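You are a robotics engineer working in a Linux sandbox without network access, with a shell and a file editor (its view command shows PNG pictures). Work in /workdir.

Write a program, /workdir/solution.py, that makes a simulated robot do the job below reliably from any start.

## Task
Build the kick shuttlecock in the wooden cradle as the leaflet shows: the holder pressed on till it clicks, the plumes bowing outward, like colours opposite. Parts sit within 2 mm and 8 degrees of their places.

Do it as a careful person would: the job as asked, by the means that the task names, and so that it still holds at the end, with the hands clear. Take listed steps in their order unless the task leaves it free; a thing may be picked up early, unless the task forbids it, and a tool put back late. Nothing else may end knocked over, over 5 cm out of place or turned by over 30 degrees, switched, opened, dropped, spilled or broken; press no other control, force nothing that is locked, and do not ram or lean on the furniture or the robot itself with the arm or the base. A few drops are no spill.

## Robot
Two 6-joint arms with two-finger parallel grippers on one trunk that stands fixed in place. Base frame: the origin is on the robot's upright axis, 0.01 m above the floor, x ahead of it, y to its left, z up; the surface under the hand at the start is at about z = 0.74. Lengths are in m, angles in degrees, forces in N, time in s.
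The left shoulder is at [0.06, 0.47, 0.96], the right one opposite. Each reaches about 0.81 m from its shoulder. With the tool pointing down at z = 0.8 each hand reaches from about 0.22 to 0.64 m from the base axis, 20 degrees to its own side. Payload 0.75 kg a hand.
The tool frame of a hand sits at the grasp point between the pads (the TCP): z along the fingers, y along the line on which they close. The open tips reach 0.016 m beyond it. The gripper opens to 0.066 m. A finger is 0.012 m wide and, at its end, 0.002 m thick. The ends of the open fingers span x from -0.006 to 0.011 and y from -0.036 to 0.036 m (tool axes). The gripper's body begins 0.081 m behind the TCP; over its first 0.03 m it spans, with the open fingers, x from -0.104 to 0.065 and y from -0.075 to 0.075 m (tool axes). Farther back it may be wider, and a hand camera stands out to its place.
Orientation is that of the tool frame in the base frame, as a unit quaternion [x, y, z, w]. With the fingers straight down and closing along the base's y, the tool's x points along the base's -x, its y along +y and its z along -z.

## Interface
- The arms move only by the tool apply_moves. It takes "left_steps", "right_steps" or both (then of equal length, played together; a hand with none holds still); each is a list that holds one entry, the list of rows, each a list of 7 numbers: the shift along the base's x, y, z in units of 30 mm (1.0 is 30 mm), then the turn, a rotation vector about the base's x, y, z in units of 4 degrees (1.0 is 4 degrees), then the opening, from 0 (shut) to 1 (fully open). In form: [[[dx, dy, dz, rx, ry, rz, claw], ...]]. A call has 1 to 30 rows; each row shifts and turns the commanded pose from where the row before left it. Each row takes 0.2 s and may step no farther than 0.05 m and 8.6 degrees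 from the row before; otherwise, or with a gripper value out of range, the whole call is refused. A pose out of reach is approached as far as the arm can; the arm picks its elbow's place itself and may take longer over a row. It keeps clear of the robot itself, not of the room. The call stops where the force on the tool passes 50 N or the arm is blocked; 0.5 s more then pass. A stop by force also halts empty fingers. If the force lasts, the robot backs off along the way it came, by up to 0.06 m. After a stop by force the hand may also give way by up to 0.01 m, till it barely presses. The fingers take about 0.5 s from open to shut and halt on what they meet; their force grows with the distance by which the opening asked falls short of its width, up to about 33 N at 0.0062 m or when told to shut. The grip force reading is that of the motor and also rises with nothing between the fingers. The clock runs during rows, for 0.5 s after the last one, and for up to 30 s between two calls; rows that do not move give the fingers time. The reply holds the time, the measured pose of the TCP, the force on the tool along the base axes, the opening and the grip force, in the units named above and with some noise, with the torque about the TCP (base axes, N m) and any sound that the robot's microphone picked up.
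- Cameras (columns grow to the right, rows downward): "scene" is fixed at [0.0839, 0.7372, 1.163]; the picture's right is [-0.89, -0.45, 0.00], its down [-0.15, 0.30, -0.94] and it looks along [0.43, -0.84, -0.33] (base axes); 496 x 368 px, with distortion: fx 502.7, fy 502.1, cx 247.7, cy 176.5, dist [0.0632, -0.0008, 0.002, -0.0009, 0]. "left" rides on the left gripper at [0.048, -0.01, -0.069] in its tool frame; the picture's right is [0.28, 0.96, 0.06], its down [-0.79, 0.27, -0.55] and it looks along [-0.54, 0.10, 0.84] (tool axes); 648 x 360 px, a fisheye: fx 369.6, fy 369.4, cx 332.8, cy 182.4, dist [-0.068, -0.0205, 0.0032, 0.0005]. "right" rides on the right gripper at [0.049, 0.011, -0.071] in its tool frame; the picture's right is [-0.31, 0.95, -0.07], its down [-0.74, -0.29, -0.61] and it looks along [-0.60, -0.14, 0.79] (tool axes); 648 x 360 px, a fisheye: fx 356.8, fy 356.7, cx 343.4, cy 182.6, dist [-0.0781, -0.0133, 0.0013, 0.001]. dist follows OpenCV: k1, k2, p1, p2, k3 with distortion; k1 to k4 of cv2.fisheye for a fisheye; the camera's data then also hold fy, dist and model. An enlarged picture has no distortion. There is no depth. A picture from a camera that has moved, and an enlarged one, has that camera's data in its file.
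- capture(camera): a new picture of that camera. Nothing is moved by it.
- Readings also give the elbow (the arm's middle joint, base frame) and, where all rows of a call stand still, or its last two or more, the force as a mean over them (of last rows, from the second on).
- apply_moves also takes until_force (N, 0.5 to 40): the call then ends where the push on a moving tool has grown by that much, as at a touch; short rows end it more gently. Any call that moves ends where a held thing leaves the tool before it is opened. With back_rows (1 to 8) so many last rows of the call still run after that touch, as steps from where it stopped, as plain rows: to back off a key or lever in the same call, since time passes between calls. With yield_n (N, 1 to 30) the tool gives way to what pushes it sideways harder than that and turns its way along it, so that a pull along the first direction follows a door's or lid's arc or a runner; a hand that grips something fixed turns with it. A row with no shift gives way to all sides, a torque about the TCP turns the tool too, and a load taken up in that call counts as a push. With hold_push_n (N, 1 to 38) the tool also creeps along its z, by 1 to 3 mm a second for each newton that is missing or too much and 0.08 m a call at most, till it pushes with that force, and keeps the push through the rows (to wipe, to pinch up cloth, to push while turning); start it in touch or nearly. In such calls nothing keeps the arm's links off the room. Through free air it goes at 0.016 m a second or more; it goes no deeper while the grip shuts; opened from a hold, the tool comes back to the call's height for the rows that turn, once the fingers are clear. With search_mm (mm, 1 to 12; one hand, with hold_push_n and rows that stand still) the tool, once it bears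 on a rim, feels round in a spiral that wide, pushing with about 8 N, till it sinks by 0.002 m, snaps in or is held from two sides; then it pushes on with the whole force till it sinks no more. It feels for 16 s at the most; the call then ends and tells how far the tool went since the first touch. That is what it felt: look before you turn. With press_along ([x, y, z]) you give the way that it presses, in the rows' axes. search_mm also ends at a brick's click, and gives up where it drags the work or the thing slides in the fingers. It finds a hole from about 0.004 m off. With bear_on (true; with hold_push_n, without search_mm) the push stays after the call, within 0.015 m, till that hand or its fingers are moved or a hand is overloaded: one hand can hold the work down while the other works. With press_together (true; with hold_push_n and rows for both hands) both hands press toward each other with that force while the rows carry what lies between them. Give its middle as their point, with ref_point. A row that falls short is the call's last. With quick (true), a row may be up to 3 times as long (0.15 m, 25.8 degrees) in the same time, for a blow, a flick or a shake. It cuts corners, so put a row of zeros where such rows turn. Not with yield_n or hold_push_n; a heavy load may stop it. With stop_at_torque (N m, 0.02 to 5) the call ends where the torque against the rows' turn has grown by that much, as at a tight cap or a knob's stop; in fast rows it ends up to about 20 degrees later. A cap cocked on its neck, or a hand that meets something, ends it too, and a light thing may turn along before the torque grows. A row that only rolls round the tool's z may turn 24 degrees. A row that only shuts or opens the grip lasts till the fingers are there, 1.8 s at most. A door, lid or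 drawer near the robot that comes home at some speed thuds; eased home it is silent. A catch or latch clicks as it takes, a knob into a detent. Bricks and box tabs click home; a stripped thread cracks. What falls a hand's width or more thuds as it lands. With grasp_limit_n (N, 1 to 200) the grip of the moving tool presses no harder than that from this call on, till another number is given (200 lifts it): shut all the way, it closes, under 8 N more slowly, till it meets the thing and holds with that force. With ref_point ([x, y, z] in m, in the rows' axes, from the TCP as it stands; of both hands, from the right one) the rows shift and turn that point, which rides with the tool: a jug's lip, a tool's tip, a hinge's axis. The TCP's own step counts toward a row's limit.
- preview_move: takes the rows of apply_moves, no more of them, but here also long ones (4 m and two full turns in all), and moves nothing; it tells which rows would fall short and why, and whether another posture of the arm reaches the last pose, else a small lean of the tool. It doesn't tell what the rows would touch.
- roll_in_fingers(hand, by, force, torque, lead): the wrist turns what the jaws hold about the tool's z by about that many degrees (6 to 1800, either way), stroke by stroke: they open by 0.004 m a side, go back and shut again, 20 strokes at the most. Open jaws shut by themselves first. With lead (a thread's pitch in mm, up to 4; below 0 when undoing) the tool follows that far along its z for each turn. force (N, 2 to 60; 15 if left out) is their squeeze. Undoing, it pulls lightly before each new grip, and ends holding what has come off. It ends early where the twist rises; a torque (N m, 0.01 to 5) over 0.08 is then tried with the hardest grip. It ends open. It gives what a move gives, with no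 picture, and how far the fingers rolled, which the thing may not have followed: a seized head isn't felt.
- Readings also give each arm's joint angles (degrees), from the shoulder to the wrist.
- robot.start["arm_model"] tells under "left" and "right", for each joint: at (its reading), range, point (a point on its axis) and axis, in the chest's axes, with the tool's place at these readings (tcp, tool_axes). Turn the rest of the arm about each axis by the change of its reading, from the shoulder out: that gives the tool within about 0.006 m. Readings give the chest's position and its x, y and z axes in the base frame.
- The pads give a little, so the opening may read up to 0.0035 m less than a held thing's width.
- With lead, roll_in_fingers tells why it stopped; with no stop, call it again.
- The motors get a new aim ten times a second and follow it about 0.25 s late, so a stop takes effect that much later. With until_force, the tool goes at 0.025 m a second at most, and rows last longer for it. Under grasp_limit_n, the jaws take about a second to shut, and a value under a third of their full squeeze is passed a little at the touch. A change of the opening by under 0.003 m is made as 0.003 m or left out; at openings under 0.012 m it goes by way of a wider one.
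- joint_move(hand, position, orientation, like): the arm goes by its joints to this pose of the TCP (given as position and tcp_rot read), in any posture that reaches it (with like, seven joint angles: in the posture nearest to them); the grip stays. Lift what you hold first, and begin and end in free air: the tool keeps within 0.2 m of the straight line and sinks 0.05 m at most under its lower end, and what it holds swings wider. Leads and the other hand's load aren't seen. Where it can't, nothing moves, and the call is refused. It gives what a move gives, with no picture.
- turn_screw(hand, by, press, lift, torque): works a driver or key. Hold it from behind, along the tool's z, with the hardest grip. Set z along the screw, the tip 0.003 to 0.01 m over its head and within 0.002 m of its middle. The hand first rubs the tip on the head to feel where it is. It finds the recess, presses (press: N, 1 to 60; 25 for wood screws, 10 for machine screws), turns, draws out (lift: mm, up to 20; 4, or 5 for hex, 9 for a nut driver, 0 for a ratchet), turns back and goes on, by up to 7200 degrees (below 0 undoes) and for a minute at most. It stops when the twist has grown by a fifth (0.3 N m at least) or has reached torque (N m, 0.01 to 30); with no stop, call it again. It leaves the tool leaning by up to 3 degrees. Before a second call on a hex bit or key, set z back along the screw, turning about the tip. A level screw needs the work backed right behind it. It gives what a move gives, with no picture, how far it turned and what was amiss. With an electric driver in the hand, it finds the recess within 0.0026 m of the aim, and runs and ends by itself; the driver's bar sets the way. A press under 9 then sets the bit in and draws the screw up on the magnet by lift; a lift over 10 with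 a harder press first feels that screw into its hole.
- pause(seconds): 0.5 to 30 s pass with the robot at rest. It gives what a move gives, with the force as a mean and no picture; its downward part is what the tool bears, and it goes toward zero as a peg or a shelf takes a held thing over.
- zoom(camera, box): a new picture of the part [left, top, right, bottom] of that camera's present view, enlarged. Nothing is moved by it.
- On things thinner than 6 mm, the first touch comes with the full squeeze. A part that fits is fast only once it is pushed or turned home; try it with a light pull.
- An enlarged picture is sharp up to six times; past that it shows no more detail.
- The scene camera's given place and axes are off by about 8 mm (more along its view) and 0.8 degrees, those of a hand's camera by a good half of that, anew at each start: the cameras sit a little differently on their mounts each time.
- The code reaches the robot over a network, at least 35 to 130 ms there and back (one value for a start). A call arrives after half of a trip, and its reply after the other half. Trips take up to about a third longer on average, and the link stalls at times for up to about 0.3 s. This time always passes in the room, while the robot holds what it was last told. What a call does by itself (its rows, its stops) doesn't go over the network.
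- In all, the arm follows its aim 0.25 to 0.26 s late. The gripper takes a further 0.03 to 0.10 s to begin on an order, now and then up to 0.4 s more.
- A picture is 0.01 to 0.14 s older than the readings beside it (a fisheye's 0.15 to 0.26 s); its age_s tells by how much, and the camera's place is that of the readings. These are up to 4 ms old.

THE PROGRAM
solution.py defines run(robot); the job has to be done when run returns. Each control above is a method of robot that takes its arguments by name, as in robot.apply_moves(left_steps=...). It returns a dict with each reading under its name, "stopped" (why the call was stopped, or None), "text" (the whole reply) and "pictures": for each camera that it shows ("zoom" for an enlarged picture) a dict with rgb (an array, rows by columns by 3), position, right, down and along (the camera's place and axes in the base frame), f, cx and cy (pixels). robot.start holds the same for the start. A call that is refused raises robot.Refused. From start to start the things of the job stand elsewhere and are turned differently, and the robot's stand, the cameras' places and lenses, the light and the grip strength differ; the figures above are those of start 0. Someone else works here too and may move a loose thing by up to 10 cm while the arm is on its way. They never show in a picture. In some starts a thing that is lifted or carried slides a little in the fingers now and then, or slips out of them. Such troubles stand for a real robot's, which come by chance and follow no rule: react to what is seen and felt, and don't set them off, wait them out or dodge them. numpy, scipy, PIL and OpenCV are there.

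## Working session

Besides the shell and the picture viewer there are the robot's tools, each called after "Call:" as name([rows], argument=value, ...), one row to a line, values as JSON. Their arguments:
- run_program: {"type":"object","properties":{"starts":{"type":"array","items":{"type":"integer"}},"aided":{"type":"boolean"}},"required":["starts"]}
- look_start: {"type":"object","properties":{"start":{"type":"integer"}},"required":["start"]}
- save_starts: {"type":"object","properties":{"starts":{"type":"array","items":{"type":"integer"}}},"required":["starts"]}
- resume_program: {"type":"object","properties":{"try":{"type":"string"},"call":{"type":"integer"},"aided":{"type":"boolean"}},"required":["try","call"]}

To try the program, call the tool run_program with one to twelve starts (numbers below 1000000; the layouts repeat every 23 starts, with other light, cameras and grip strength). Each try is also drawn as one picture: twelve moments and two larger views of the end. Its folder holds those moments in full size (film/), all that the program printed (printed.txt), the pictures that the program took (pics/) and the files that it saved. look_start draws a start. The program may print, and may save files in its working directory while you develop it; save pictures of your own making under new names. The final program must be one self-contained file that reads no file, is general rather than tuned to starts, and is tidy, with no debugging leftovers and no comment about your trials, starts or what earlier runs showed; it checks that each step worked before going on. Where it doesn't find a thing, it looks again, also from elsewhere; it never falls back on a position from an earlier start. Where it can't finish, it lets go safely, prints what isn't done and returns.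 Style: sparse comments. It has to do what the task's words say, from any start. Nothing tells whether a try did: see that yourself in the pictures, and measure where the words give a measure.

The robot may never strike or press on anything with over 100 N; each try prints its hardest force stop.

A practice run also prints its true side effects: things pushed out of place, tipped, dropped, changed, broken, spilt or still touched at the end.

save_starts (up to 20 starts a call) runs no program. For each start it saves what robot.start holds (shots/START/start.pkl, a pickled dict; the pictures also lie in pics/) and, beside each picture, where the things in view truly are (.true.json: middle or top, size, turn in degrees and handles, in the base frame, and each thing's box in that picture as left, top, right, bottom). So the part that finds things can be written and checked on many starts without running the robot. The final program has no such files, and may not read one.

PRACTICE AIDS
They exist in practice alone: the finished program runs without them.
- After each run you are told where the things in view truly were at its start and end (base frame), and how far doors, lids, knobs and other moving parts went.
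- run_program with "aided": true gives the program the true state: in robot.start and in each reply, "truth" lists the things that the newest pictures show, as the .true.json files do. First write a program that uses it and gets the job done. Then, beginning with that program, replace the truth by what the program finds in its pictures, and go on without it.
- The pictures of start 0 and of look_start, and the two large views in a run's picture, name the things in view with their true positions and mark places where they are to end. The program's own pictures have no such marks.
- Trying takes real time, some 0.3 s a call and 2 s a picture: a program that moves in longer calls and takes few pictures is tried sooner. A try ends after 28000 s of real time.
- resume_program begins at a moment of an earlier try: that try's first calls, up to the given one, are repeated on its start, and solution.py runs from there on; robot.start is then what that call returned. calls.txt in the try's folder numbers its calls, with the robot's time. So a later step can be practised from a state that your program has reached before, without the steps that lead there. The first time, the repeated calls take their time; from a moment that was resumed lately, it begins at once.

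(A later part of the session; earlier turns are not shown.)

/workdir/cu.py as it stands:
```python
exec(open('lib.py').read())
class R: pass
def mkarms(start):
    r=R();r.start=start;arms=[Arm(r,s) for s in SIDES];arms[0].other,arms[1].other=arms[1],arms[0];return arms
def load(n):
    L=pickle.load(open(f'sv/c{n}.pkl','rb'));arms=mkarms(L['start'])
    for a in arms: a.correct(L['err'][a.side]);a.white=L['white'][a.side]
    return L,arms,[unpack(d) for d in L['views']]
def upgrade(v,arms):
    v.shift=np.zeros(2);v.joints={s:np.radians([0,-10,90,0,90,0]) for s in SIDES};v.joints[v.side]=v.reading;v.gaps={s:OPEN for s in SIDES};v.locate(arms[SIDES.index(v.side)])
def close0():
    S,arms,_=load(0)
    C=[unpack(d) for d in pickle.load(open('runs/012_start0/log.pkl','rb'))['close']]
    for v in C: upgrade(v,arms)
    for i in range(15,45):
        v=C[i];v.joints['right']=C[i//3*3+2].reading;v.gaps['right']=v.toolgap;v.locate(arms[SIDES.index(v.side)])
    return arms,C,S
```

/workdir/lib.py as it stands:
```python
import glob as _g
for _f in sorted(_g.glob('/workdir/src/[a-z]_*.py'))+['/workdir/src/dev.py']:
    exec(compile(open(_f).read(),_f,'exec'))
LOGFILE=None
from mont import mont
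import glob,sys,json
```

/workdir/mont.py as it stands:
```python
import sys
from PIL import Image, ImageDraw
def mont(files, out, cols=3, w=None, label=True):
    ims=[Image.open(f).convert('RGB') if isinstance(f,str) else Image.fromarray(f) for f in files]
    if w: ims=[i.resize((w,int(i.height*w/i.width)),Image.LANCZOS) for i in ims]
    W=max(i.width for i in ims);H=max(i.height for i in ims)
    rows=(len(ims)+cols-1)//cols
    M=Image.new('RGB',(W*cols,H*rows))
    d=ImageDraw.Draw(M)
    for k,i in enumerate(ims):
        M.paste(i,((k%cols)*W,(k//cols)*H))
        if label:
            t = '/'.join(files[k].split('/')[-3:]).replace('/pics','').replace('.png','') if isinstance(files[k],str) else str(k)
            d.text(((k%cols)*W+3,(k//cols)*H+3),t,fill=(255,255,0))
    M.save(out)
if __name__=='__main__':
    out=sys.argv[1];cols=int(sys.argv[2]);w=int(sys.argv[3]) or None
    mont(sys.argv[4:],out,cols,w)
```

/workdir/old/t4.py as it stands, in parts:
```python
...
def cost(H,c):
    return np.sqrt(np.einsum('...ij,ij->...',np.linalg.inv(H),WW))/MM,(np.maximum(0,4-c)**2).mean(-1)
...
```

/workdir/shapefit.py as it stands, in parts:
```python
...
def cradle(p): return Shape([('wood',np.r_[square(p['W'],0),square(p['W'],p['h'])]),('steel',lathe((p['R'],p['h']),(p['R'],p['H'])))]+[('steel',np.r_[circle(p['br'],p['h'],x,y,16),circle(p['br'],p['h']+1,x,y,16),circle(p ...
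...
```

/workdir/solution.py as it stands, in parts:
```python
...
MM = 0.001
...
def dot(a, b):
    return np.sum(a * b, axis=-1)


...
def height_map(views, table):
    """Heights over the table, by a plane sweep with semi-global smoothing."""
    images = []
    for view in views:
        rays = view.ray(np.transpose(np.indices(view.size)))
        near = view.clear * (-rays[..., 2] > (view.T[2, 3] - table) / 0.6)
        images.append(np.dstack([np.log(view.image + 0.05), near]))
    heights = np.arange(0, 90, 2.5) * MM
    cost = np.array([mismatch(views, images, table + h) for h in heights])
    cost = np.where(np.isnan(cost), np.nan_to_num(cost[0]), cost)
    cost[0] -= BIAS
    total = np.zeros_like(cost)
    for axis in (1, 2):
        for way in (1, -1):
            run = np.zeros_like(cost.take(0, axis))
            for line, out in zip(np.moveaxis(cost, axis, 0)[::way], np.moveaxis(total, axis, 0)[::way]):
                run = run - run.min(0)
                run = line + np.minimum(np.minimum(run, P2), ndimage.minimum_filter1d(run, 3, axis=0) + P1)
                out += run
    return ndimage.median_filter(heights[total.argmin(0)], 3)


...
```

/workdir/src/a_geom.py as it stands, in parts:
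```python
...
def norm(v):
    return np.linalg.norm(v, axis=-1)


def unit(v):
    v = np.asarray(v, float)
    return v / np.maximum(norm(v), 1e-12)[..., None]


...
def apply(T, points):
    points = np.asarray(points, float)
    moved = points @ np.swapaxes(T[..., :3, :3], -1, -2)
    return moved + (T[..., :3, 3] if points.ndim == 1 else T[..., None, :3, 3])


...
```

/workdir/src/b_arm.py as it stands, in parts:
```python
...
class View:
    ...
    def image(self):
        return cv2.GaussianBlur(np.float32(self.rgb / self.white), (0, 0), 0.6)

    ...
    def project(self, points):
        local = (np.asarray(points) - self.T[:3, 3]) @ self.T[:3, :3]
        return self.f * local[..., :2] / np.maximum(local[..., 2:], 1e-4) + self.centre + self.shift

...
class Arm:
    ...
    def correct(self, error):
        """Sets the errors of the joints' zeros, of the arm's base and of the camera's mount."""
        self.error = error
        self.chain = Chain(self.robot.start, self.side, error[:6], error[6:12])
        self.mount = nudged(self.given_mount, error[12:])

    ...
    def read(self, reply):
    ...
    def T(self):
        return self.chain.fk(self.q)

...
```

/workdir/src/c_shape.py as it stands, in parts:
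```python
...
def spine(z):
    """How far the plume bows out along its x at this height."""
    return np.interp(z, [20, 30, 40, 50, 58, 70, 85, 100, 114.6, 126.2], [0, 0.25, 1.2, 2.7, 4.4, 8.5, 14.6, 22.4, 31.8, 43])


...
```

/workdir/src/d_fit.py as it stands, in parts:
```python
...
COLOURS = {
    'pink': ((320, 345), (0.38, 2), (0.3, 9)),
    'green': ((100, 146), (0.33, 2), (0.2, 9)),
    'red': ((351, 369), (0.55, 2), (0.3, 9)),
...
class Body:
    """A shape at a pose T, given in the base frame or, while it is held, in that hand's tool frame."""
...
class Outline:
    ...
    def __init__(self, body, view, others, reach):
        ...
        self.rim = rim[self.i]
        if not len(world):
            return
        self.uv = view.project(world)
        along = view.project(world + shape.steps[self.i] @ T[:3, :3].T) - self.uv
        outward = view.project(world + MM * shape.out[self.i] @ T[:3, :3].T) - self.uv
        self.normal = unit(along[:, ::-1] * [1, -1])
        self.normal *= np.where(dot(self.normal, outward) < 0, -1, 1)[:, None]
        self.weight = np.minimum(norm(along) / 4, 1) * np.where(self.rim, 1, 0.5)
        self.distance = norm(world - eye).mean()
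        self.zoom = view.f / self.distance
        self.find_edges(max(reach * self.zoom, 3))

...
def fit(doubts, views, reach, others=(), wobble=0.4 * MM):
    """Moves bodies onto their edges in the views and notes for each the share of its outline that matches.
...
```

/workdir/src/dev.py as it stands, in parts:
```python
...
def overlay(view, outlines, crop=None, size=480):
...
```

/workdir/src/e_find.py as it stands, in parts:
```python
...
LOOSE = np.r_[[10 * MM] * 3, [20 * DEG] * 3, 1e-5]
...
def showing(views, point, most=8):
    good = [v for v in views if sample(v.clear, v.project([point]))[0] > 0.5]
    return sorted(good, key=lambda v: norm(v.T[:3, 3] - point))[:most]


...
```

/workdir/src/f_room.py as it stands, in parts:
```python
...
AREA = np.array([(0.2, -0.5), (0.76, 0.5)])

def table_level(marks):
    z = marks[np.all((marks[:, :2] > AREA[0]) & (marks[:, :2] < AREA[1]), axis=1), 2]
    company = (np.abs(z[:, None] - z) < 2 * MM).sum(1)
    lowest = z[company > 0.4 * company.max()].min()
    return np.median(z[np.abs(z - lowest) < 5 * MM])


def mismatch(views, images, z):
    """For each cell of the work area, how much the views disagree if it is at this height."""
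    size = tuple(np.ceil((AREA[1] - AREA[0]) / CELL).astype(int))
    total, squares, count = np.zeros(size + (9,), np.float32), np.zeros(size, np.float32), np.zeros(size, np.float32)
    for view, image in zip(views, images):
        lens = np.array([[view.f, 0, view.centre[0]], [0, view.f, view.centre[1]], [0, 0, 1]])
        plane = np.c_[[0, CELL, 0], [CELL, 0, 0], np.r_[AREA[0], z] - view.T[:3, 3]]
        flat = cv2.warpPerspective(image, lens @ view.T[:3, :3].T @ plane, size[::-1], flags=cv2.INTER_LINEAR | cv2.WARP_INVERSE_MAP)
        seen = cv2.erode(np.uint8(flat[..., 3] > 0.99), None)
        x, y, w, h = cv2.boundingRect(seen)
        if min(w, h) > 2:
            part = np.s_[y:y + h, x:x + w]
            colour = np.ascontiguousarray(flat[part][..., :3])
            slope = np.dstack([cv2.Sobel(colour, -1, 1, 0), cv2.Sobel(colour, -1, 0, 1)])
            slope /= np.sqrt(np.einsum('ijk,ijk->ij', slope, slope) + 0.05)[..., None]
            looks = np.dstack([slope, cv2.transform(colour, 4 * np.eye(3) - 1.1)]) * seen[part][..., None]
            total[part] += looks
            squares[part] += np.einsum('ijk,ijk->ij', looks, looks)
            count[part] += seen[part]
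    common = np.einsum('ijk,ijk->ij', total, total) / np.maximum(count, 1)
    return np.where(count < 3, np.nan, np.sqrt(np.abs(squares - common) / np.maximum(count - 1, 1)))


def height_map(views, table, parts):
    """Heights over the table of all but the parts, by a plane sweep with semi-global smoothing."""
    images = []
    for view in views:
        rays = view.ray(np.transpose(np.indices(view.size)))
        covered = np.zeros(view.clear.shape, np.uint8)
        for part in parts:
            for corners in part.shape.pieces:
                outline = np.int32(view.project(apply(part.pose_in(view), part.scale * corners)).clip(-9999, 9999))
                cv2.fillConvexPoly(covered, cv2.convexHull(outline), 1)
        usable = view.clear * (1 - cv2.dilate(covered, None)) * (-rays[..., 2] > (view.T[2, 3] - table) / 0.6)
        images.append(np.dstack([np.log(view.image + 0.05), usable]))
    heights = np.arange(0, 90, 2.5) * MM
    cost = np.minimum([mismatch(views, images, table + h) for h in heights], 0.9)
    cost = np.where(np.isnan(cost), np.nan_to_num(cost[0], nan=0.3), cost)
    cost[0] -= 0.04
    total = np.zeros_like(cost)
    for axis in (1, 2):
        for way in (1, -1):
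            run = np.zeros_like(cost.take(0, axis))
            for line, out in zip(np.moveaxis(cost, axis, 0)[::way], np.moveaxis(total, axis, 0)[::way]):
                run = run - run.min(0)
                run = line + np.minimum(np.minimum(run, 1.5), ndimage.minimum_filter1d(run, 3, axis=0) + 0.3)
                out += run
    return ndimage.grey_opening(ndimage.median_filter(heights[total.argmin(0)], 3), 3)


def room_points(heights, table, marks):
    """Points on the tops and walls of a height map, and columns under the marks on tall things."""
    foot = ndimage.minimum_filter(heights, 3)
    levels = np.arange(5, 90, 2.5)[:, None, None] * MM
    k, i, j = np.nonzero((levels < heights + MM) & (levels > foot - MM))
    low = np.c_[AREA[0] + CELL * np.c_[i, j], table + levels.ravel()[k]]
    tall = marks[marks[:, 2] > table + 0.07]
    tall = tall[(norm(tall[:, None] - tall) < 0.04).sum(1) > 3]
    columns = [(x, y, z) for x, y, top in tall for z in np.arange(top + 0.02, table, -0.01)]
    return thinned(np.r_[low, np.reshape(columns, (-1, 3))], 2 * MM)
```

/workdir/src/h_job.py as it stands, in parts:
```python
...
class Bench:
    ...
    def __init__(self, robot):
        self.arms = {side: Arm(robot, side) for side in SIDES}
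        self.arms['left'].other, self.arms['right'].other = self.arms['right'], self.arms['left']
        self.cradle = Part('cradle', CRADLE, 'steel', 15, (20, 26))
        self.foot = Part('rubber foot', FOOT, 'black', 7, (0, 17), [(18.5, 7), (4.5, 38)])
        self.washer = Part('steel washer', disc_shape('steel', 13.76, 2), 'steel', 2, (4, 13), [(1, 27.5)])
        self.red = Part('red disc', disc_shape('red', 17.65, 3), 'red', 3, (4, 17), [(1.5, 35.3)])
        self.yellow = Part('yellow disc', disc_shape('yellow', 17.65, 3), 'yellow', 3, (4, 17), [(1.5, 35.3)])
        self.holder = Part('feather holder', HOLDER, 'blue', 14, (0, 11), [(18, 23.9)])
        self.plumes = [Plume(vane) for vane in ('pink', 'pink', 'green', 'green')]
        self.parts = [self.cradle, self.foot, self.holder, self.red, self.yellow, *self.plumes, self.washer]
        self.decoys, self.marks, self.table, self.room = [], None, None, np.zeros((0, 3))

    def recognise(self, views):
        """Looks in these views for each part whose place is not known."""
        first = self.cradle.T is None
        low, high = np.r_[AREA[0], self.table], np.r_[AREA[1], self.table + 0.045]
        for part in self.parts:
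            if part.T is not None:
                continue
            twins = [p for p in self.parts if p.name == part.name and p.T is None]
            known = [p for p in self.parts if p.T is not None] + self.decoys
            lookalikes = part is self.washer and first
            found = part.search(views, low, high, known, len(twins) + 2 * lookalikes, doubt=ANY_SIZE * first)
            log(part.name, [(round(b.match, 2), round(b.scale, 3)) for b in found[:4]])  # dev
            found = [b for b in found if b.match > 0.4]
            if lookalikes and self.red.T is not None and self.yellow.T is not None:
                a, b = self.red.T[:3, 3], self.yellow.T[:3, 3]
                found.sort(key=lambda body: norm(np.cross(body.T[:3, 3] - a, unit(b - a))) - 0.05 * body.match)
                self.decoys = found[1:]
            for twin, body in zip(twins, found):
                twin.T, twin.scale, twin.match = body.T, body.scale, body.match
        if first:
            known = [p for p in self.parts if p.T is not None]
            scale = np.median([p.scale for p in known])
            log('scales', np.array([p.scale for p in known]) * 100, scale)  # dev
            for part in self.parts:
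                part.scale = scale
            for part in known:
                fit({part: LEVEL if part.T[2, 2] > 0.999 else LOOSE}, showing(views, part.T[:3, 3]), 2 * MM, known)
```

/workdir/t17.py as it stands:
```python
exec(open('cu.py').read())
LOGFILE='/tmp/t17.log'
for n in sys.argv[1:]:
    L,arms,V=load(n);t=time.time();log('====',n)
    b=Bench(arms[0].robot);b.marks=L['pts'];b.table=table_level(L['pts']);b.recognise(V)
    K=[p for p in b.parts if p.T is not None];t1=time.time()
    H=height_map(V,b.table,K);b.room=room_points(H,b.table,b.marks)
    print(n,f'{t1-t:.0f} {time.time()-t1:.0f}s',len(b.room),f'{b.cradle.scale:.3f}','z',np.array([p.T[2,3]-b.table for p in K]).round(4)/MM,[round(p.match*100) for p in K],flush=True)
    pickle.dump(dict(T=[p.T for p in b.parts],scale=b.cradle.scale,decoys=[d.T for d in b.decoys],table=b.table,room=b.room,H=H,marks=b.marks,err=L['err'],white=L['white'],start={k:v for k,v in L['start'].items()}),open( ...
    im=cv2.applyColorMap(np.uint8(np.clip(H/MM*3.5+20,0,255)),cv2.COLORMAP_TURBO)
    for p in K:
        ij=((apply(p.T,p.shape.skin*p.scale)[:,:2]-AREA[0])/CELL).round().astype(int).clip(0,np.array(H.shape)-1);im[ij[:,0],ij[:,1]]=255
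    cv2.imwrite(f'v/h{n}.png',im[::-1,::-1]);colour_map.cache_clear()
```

```bash
cd /workdir; python - <<'E'
import re
p='src/f_room.py';s=open(p).read()
a=s.index('def table_level');b=s.index('def mismatch');s=s[:a]+s[b:]
s=s.replace("np.reshape(columns, (-1, 3))], 2 * MM)","np.reshape(columns, (-1, 3))], 2.5 * MM)")
open(p,'w').write(s)
p='src/h_job.py';s=open(p).read()
s=s.replace("low, high = np.r_[AREA[0], self.table], np.r_[AREA[1], self.table + 0.045]","low, high = np.r_[AREA[0], self.table - 0.012], np.r_[AREA[1], self.table + 0.055]")
s=s.replace("= [], None, None, np.zeros((0, 3))","= [], None, 0.745, np.zeros((0, 3))")
s=s.replace("showing(views, part.T[:3, 3]), 2 * MM, known)\n","showing(views, part.T[:3, 3]), 2 * MM, known)\n            self.table = self.cradle.T[2, 3]\n")
open(p,'w').write(s)
p='t17.py';s=open(p).read()
s=s.replace("b.table=table_level(L['pts']);","").replace("f'{b.cradle.scale:.3f}'","f'{b.cradle.scale:.3f} {b.table:.3f}'")
open(p,'w').write(s)
p='src/d_fit.py';s=open(p).read()
s=s.replace("""        self.weight = np.minimum(norm(along) / 4, 1) * np.where(self.rim, 1, 0.5)
""","""        breadth = np.clip(3 * facing[:, self.i].max(0) + 5 * (1 + dot(*shape.normals[:, self.i])), 0, 1)
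        self.weight = np.minimum(norm(along) / 4, 1) * np.where(self.rim, 1, 0.5) * breadth ** 2
""")
open(p,'w').write(s)
E
export OMP_NUM_THREADS=1; rm -f /tmp/t17.log; (python t17.py 0 1 2 3 4 5 6 7 8 9 > /tmp/a.txt 2>&1 & python t17.py 10 12 13 14 15 16 17 18 19 > /tmp/b.txt 2>&1; wait); cat /tmp/a.txt /tmp/b.txt; python mont.py v/m.png 4 480 v/h{0,1,2,3,4,5,6,7,8,9,10,12,13,14,15,16,17,18,19}.png
```

```text
0 31 8s 60463 0.959 0.741 z [ 0.   0.4 -0.1 17.1 16.6  1.8  2.   2.1  2.1 16.9] [80, 81, 61, 83, 86, 85, 83, 81, 58, 87]
1 28 8s 71124 0.982 0.749 z [ 0.   1.1  0.  17.2 17.1  2.4  2.4 14.7  2.5 17.2] [69, 83, 69, 73, 87, 76, 75, 75, 73, 86]
2 25 8s 84498 0.928 0.749 z [ 0.  -0.3 -0.2 16.8 15.9  2.6  2.3  3.3  2.6 16.1] [70, 80, 72, 74, 87, 78, 75, 79, 72, 87]
3 26 8s 88641 1.020 0.760 z [ 0.   1.4 -1.1 18.9 18.4  1.3  1.7  3.5 15.3 18.6] [73, 84, 80, 87, 88, 78, 82, 85, 74, 87]
4 28 8s 73366 1.028 0.754 z [ 0.   0.1 -0.7 17.9 17.9 10.3  2.6  1.9 10.5 17.5] [70, 83, 79, 81, 75, 76, 75, 79, 75, 85]
5 26 8s 90394 1.045 0.748 z [ 0.   0.3  0.1 17.9 18.1  3.1 15.6  2.   3.4 17.8] [67, 80, 72, 87, 87, 80, 74, 78, 76, 87]
6 30 8s 82250 1.056 0.742 z [ 0.  -0.1 -1.1 18.1 17.9  2.   2.7  1.9  2.6 18.1] [76, 84, 77, 87, 81, 84, 59, 76, 63, 87]
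7 29 8s 64825 0.978 0.746 z [ 0.   0.2 -0.5 17.5 17.2  2.4  3.2  1.7  2.4 17.3] [72, 82, 77, 80, 76, 61, 39, 80, 77, 87]
8 30 8s 74713 1.004 0.745 z [  0.    0.3   0.2  18.   18.2 -16.3   2.5   2.2  -1.6  17.9] [81, 83, 71, 88, 86, 66, 47, 84, 80, 87]
9 30 7s 79745 0.990 0.755 z [ 0.   1.2 -0.1 18.3 17.   1.6 18.9  3.3  1.7 17.5] [74, 82, 79, 71, 84, 71, 71, 81, 81, 86]
10 32 8s 91744 1.018 0.756 z [ 0.   0.1 -0.8 18.1 18.9  1.7  2.6  8.4  2.8 18.4] [77, 82, 77, 85, 88, 79, 82, 82, 74, 87]
12 30 8s 57600 1.056 0.753 z [ 0.   1.2 -0.1 18.7 18.9  2.6 11.   2.9  3.  18.6] [73, 85, 74, 82, 87, 64, 53, 84, 80, 86]
13 26 8s 78980 0.962 0.751 z [ 0.   0.8 -1.5 16.5 17.1  1.7 18.6  1.9 14.5 17. ] [77, 84, 71, 85, 88, 77, 73, 66, 75, 87]
14 25 8s 75496 0.995 0.758 z [ 0.   0.9 -0.5 18.2 18.3  1.8  2.1  2.7  2.6 18. ] [73, 82, 73, 82, 88, 68, 68, 83, 79, 87]
15 27 8s 61252 1.056 0.752 z [ 0.   0.1 -0.  19.1 18.6  2.3  3.3  3.1  1.8 18.9] [76, 80, 79, 84, 80, 73, 73, 82, 78, 87]
16 28 7s 50917 1.000 0.760 z [ 0.   0.7 -2.2 18.6 16.9  0.5  4.   2.1  4.9 17.4] [71, 71, 74, 84, 72, 75, 52, 80, 78, 85]
17 29 8s 73730 1.037 0.764 z [ 0.   0.  -1.  18.9 17.4 17.8  1.5  3.3  4.5 17.8] [73, 83, 74, 87, 86, 83, 81, 64, 61, 86]
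18 26 8s 83458 0.931 0.743 z [ 0.   0.8 -0.7 17.2 17.4  1.7  2.4  2.2  2.6 17.2] [75, 82, 71, 86, 89, 78, 77, 78, 71, 88]
19 26 8s 71730 0.978 0.757 z [ 0.   0.8 -0.2 17.9 17.9  2.6  2.6  2.6 14.4 17.6] [69, 83, 80, 82, 78, 85, 81, 78, 77, 87]
```

View /workdir/v/m.png

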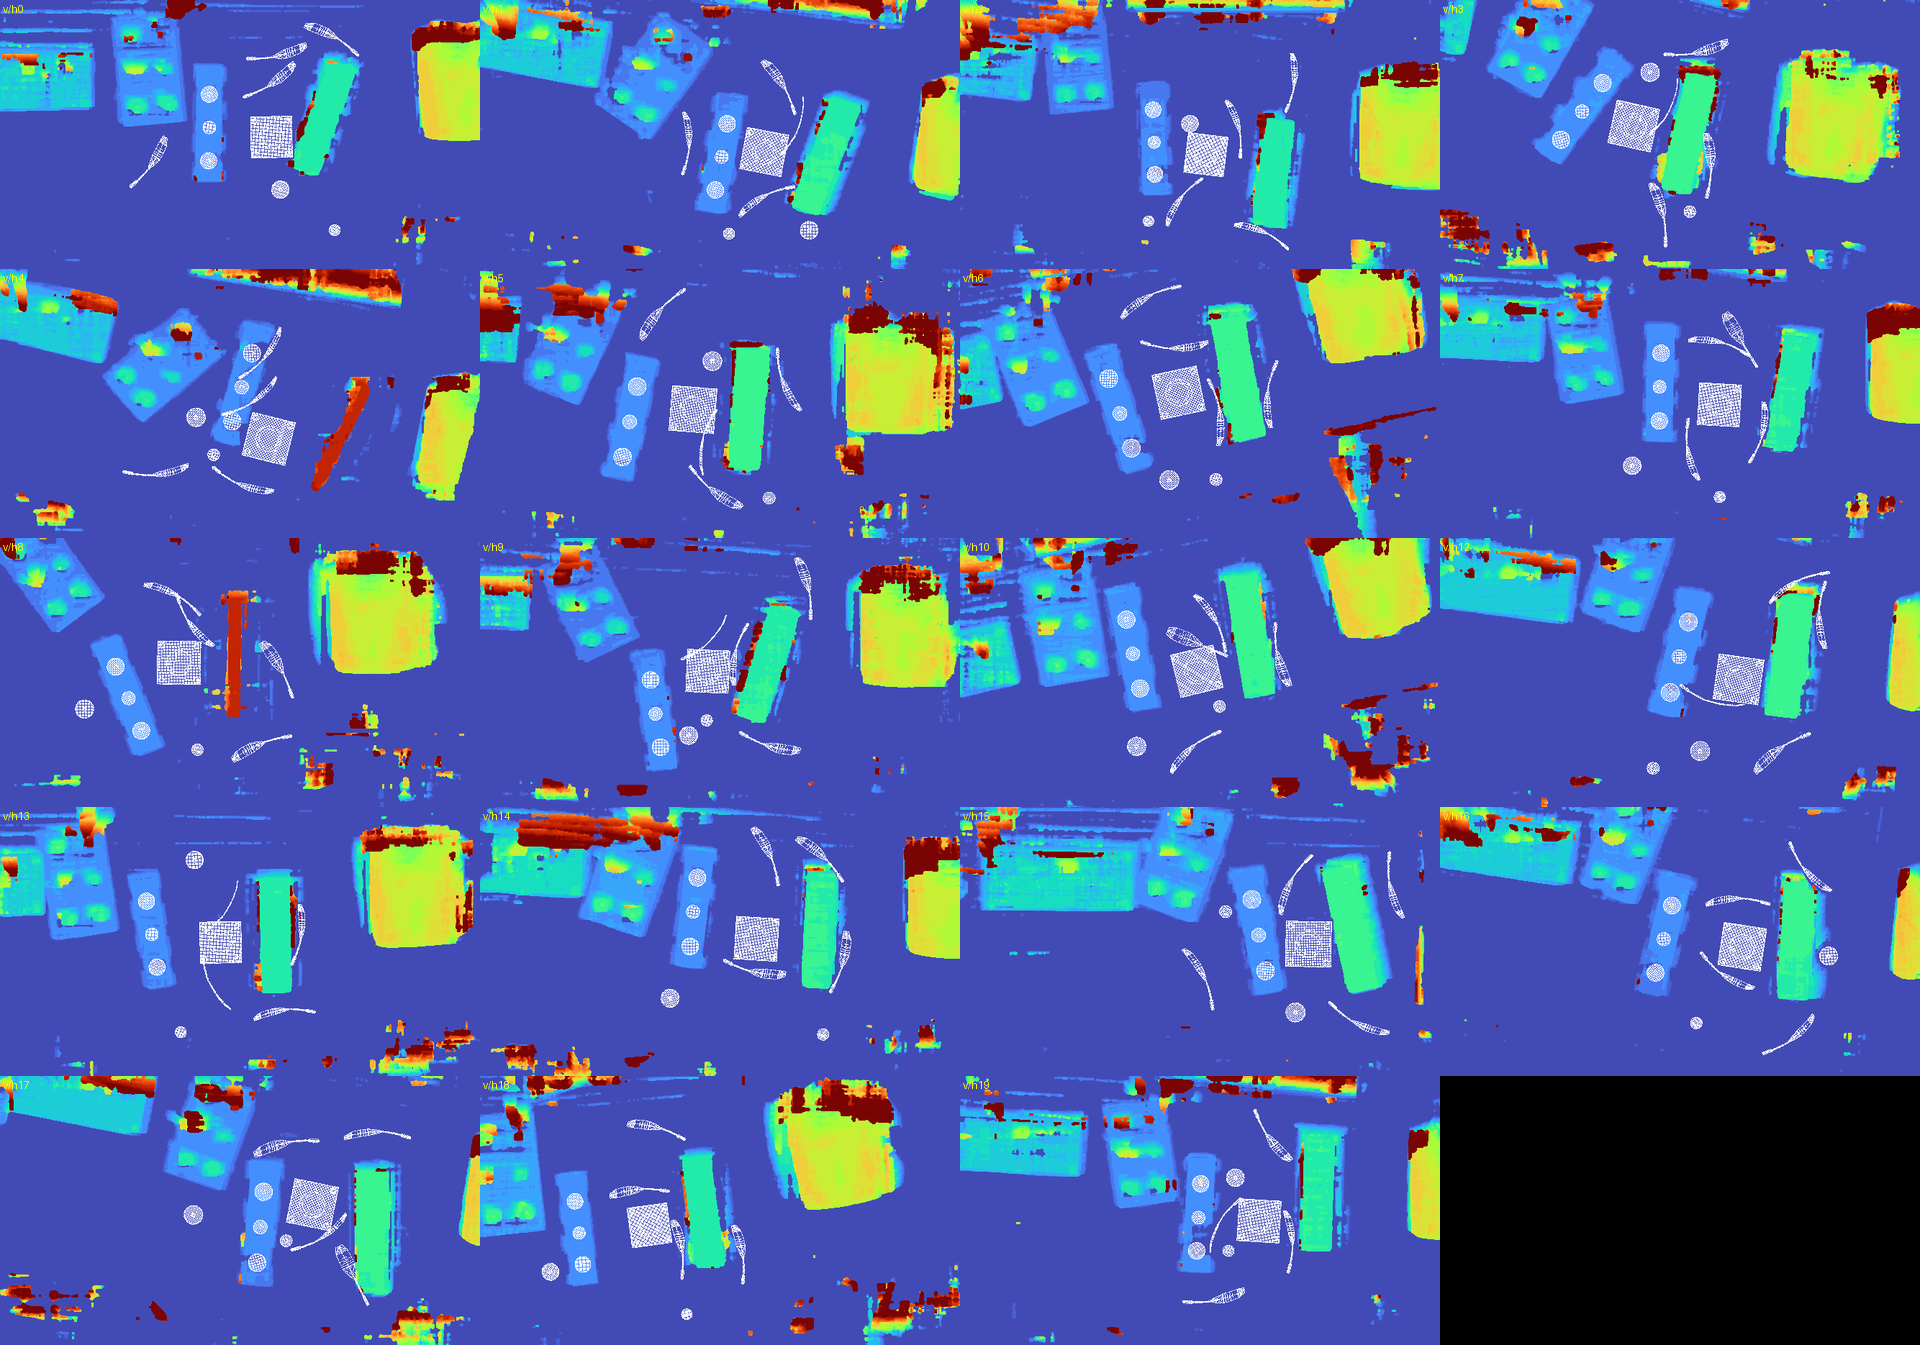

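```bash
cd /workdir; cat >> cu.py <<'E'
def world(n,robot=None,cls=None):
    W=pickle.load(open(f'/workdir/sv/w{n}.pkl','rb'))
    if robot is None: robot=R();robot.start=W['start']
    b=(cls or Bench)(robot);restore(b,W);return b
E
cat >> src/dev.py <<'E'

def restore(b, W):
    for a in b.arms.values(): a.correct(W['err'][a.side]); a.white = W['white'][a.side]
    for p, T in zip(b.parts, W['T']): p.T, p.scale = T, W['scale']
    b.decoys = [Body(b.washer.shape, T, W['scale']) for T in W['decoys']]
    b.table, b.room, b.marks = W['table'], W['room'], W['marks']
E
sed -i 's/^    return ndimage.grey_opening(ndimage.median_filter(heights\[total.argmin(0)\], 3), 3)/    height_map.cost = cost  # dev\n&/' src/f_room.py
cat > t18.py <<'E'
exec(open('cu.py').read())
ims=[]
for n,k in ((7,1),(8,1),(12,1),(16,1),(13,2),(3,2)):
    L,arms,V=load(n);b=world(n);p=b.plumes[k];vs=showing(V,p.T[:3,3]);fit({p:LOOSE},vs,2*MM,b.parts);print(n,p.match,p.T[:3,0],apply(p.T,[[0,0,0],[.043,0,.126]])[:,2]/MM-b.table/MM)
    if n not in (13,3): ims+=[overlay(v,fit.outlines,1.3,380) for v in vs[:8:2]]
    if n in (3,8,12,13):
        height_map(V,b.table,b.parts);np.save(f'/tmp/cost{n}.npy',height_map.cost)
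mont(ims,'v/a.png',4)
E
python t18.py
```

```text
7 0.3935073730924157 [-0.72  0.52 -0.45] [3.16 5.66]
8 0.47319398255436196 [-0.56  0.69 -0.46] [2.51 5.35]
12 0.526332330403142 [ 0.81 -0.58 -0.07] [11.03 10.62]
16 0.520714497987433 [-0.82  0.33 -0.47] [3.96 6.7 ]
13 0.6571320514059332 [ 0.44  0.76 -0.47] [1.86 6.35]
3 0.8542962804510864 [ 0.7  -0.19 -0.69] [3.49 3.82]
```

View /workdir/v/a.png

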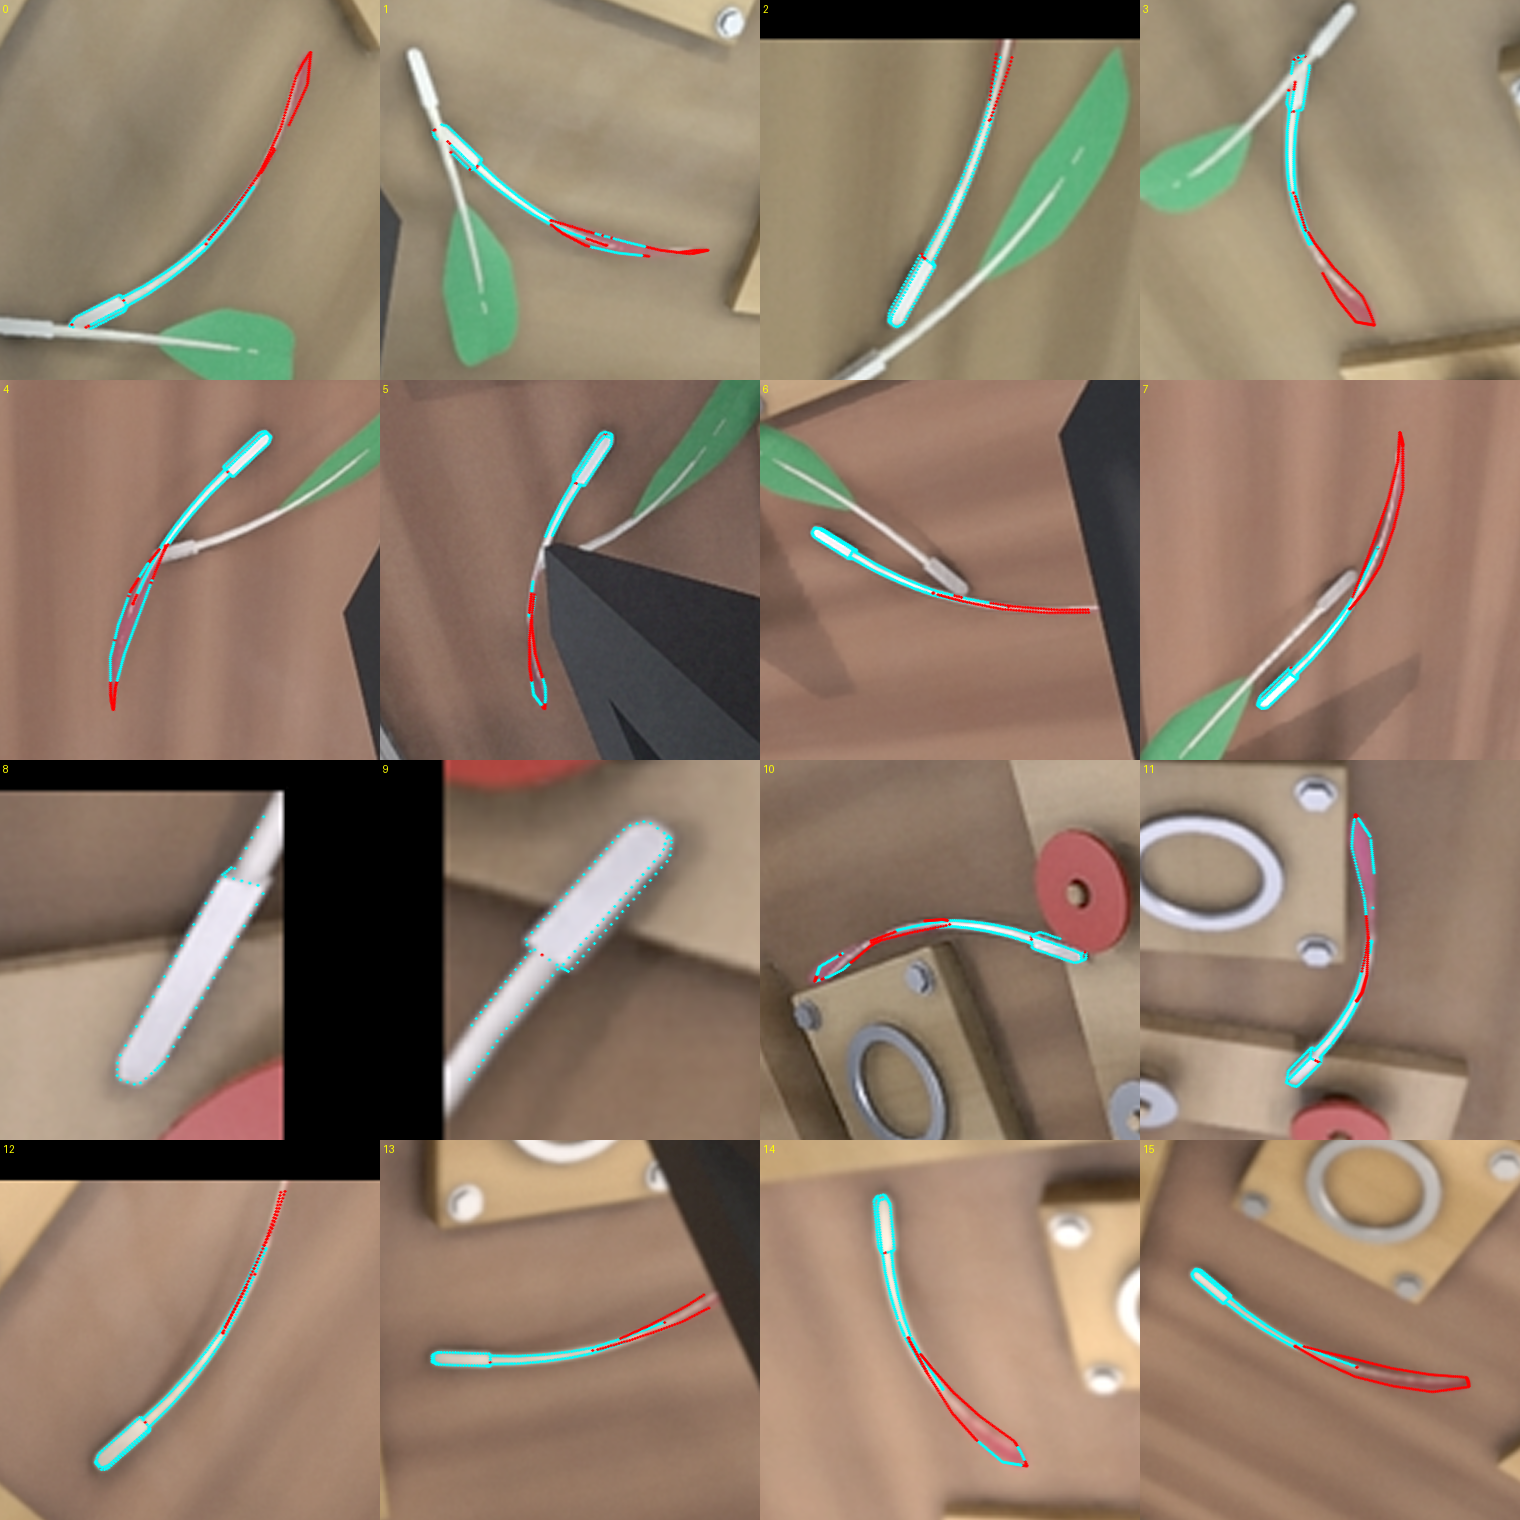

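```bash
cd /workdir; cat > t18.py <<'E'
exec(open('cu.py').read())
for n,k in ((7,1),(8,1),(12,1),(16,1),(6,1),(0,3),(17,3),(6,3),(15,0)):
    L,arms,V=load(n);b=world(n);p=b.plumes[k];vs=showing(V,p.T[:3,3])
    P=apply(p.T,np.array([(spine(z),y,z) for z in (92,104,112) for y in (-6,0,6)])*MM*p.scale);o=[]
    for v in vs:
        uv=v.project(P).round().astype(int)
        if (uv<0).any() or (uv>=v.size).any():continue
        f=dot(unit(v.T[:3,3]-P[4]),p.T[:3,:3]@[.85,0,-.52])
        if abs(f)<.15: continue
        c=cv2.cvtColor(np.median(v.image[uv[:,1],uv[:,0]],0)[None,None],cv2.COLOR_RGB2HSV)[0,0];o.append(f'{f:.2f}:{c[0]:.0f},{c[1]:.2f},{c[2]:.2f}')
    c=cv2.cvtColor(np.median(vs[0].image.reshape(-1,3),0)[None,None],cv2.COLOR_RGB2HSV)[0,0]
    print(n,p.name,' '.join(o),'table',c)
E
python t18.py; cat > t19.py <<'E'
exec(open('cu.py').read())
def sgm(cost,P1,P2):
    total = np.zeros_like(cost)
    for axis in (1, 2):
        for way in (1, -1):
            run = np.zeros_like(cost.take(0, axis))
            for line, out in zip(np.moveaxis(cost, axis, 0)[::way], np.moveaxis(total, axis, 0)[::way]):
                run = run - run.min(0)
                run = line + np.minimum(np.minimum(run, P2), ndimage.minimum_filter1d(run, 3, axis=0) + P1)
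                out += run
    return total.argmin(0)
ims=[];hs=np.arange(0,90,2.5)
def col(H): return cv2.applyColorMap(np.uint8(np.clip(H,0,255)),cv2.COLORMAP_TURBO)[::-1,::-1,::-1].copy()
for n in (3,8,12,13):
    c=np.load(f'/tmp/cost{n}.npy')[:,50:330,110:430];c2=c+np.float32(hs*.0025)[:,None,None]
    k=sgm(c2,.3,1.5);H=ndimage.median_filter(hs[k],3);best=np.take_along_axis(c,k[None],0)[0]
    k=sgm(np.minimum(c,.55)+np.float32(hs*.002+.04*(hs>0))[:,None,None],.3,1);H2=ndimage.median_filter(hs[k],3)
    ims+=[cv2.imread(f'v/o{n}.png')[::-1,::-1][50:330,110:430][::-1,::-1,::-1].copy(),col(H*3.5+20),col(best*270),col(H2*3.5+20)]
mont(ims,'v/a.png',4,420)
E
python t19.py
```

```text
7 pink plume -0.27:346,0.53,0.75 0.16:214,0.12,0.16 0.34:1,0.44,0.51 0.43:356,0.51,0.71 table [51.71  0.21  0.58]
8 pink plume -0.20:346,0.47,0.67 0.22:357,0.37,0.68 0.32:347,0.50,0.70 0.18:352,0.36,0.73 0.35:356,0.47,0.65 table [19.69  0.33  0.57]
12 pink plume -0.15:344,0.42,0.82 table [32.11  0.27  0.59]
16 pink plume 0.17:6,0.22,0.63 -0.41:337,0.55,0.86 0.19:356,0.31,0.83 0.30:356,0.32,0.57 0.25:349,0.39,0.72 table [40.07  0.17  0.55]
6 pink plume -0.82:342,0.56,0.78 0.23:355,0.32,0.82 -0.45:344,0.56,0.75 -0.89:24,0.36,0.75 table [222.64   0.25   0.74]
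0 green plume -0.20:117,0.30,0.65 -0.15:119,0.29,0.62 -0.33:124,0.43,0.62 table [359.51   0.14   0.55]
17 green plume 0.18:77,0.25,0.41 0.24:98,0.28,0.46 -0.29:117,0.49,0.59 0.31:85,0.32,0.61 table [20.13  0.27  0.59]
6 green plume 0.30:113,0.34,0.59 -0.36:229,0.07,0.26 table [45.3   0.34  0.62]
15 pink plume -0.28:328,0.54,0.80 0.15:344,0.44,0.86 -0.37:272,0.03,0.14 -0.71:327,0.57,0.75 0.18:322,0.04,0.26 -0.86:327,0.57,0.82 0.34:337,0.56,0.86 table [5.81 0.21 0.68]
```

View /workdir/v/a.png

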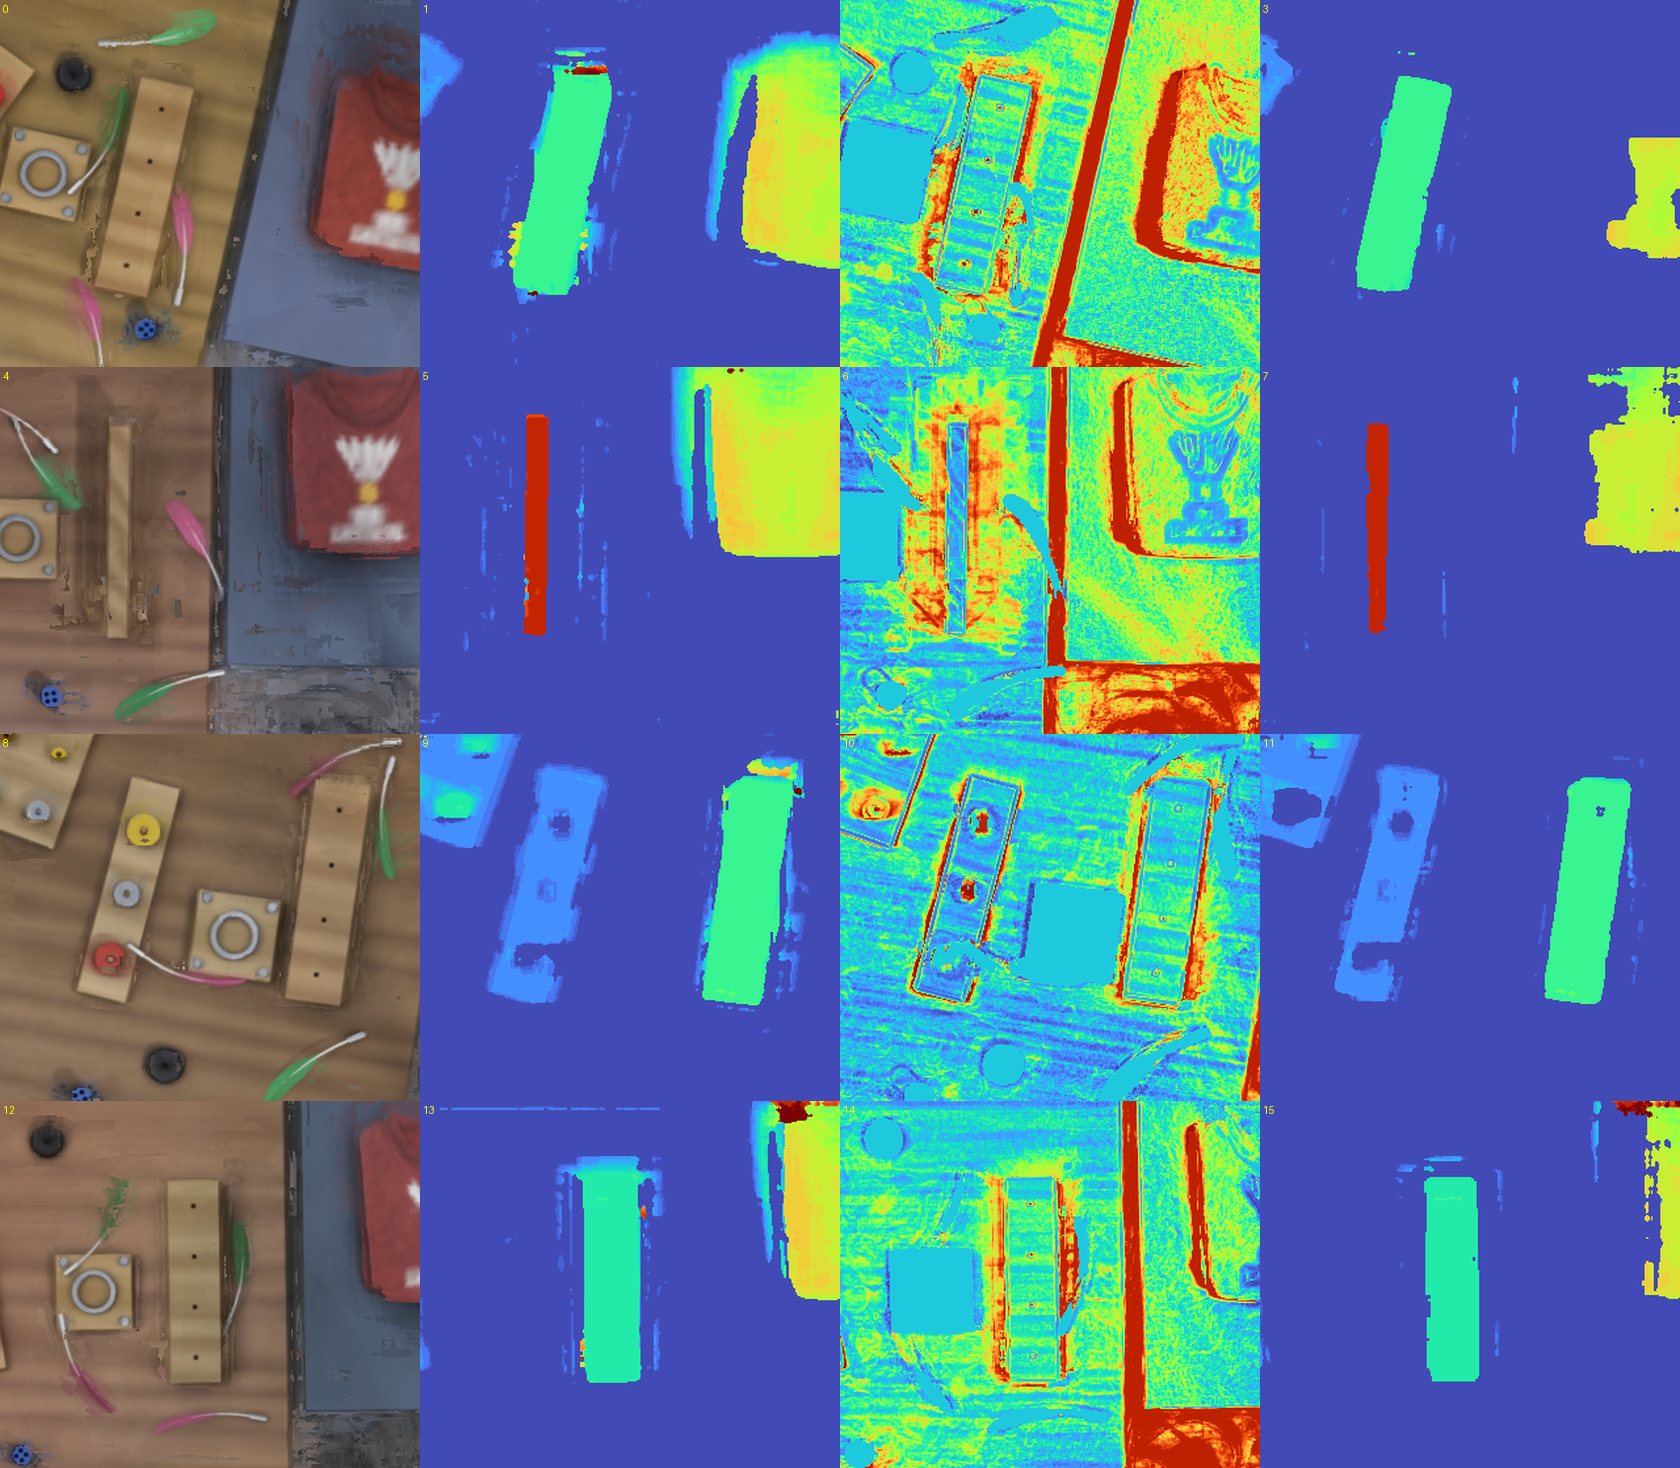

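```bash
cd /workdir; python - <<'E'
p='src/f_room.py';s=open(p).read()
s=s.replace("""    cost = np.minimum([mismatch(views, images, table + h) for h in heights], 0.9)
    cost = np.where(np.isnan(cost), np.nan_to_num(cost[0], nan=0.3), cost)
    cost[0] -= 0.04
""","""    cost = np.array([mismatch(views, images, table + h) for h in heights])
    cost = np.minimum(cost - np.nanmedian(cost[0]), 0.2)
    cost = np.where(np.isnan(cost), np.nan_to_num(cost[0]), cost) + np.float32(1.8 * heights + 0.05 * (heights > 0))[:, None, None]
""").replace("np.minimum(run, 1.5)","np.minimum(run, 1.2)").replace("    height_map.cost = cost  # dev\n","")
open(p,'w').write(s)
p='src/d_fit.py';s=open(p).read()
s=s.replace("'pink': ((320, 345), (0.38, 2)","'pink': ((320, 352), (0.38, 2)").replace("'green': ((100, 146), (0.33, 2)","'green': ((92, 146), (0.3, 2)")
open(p,'w').write(s)
E
export OMP_NUM_THREADS=1; rm -f /tmp/t17.log; (python t17.py 0 1 2 3 4 5 6 7 8 9 > /tmp/a.txt 2>&1 & python t17.py 10 12 13 14 15 16 17 18 19 > /tmp/b.txt 2>&1 &) ; sleep 1; echo started
```

```text
started
```

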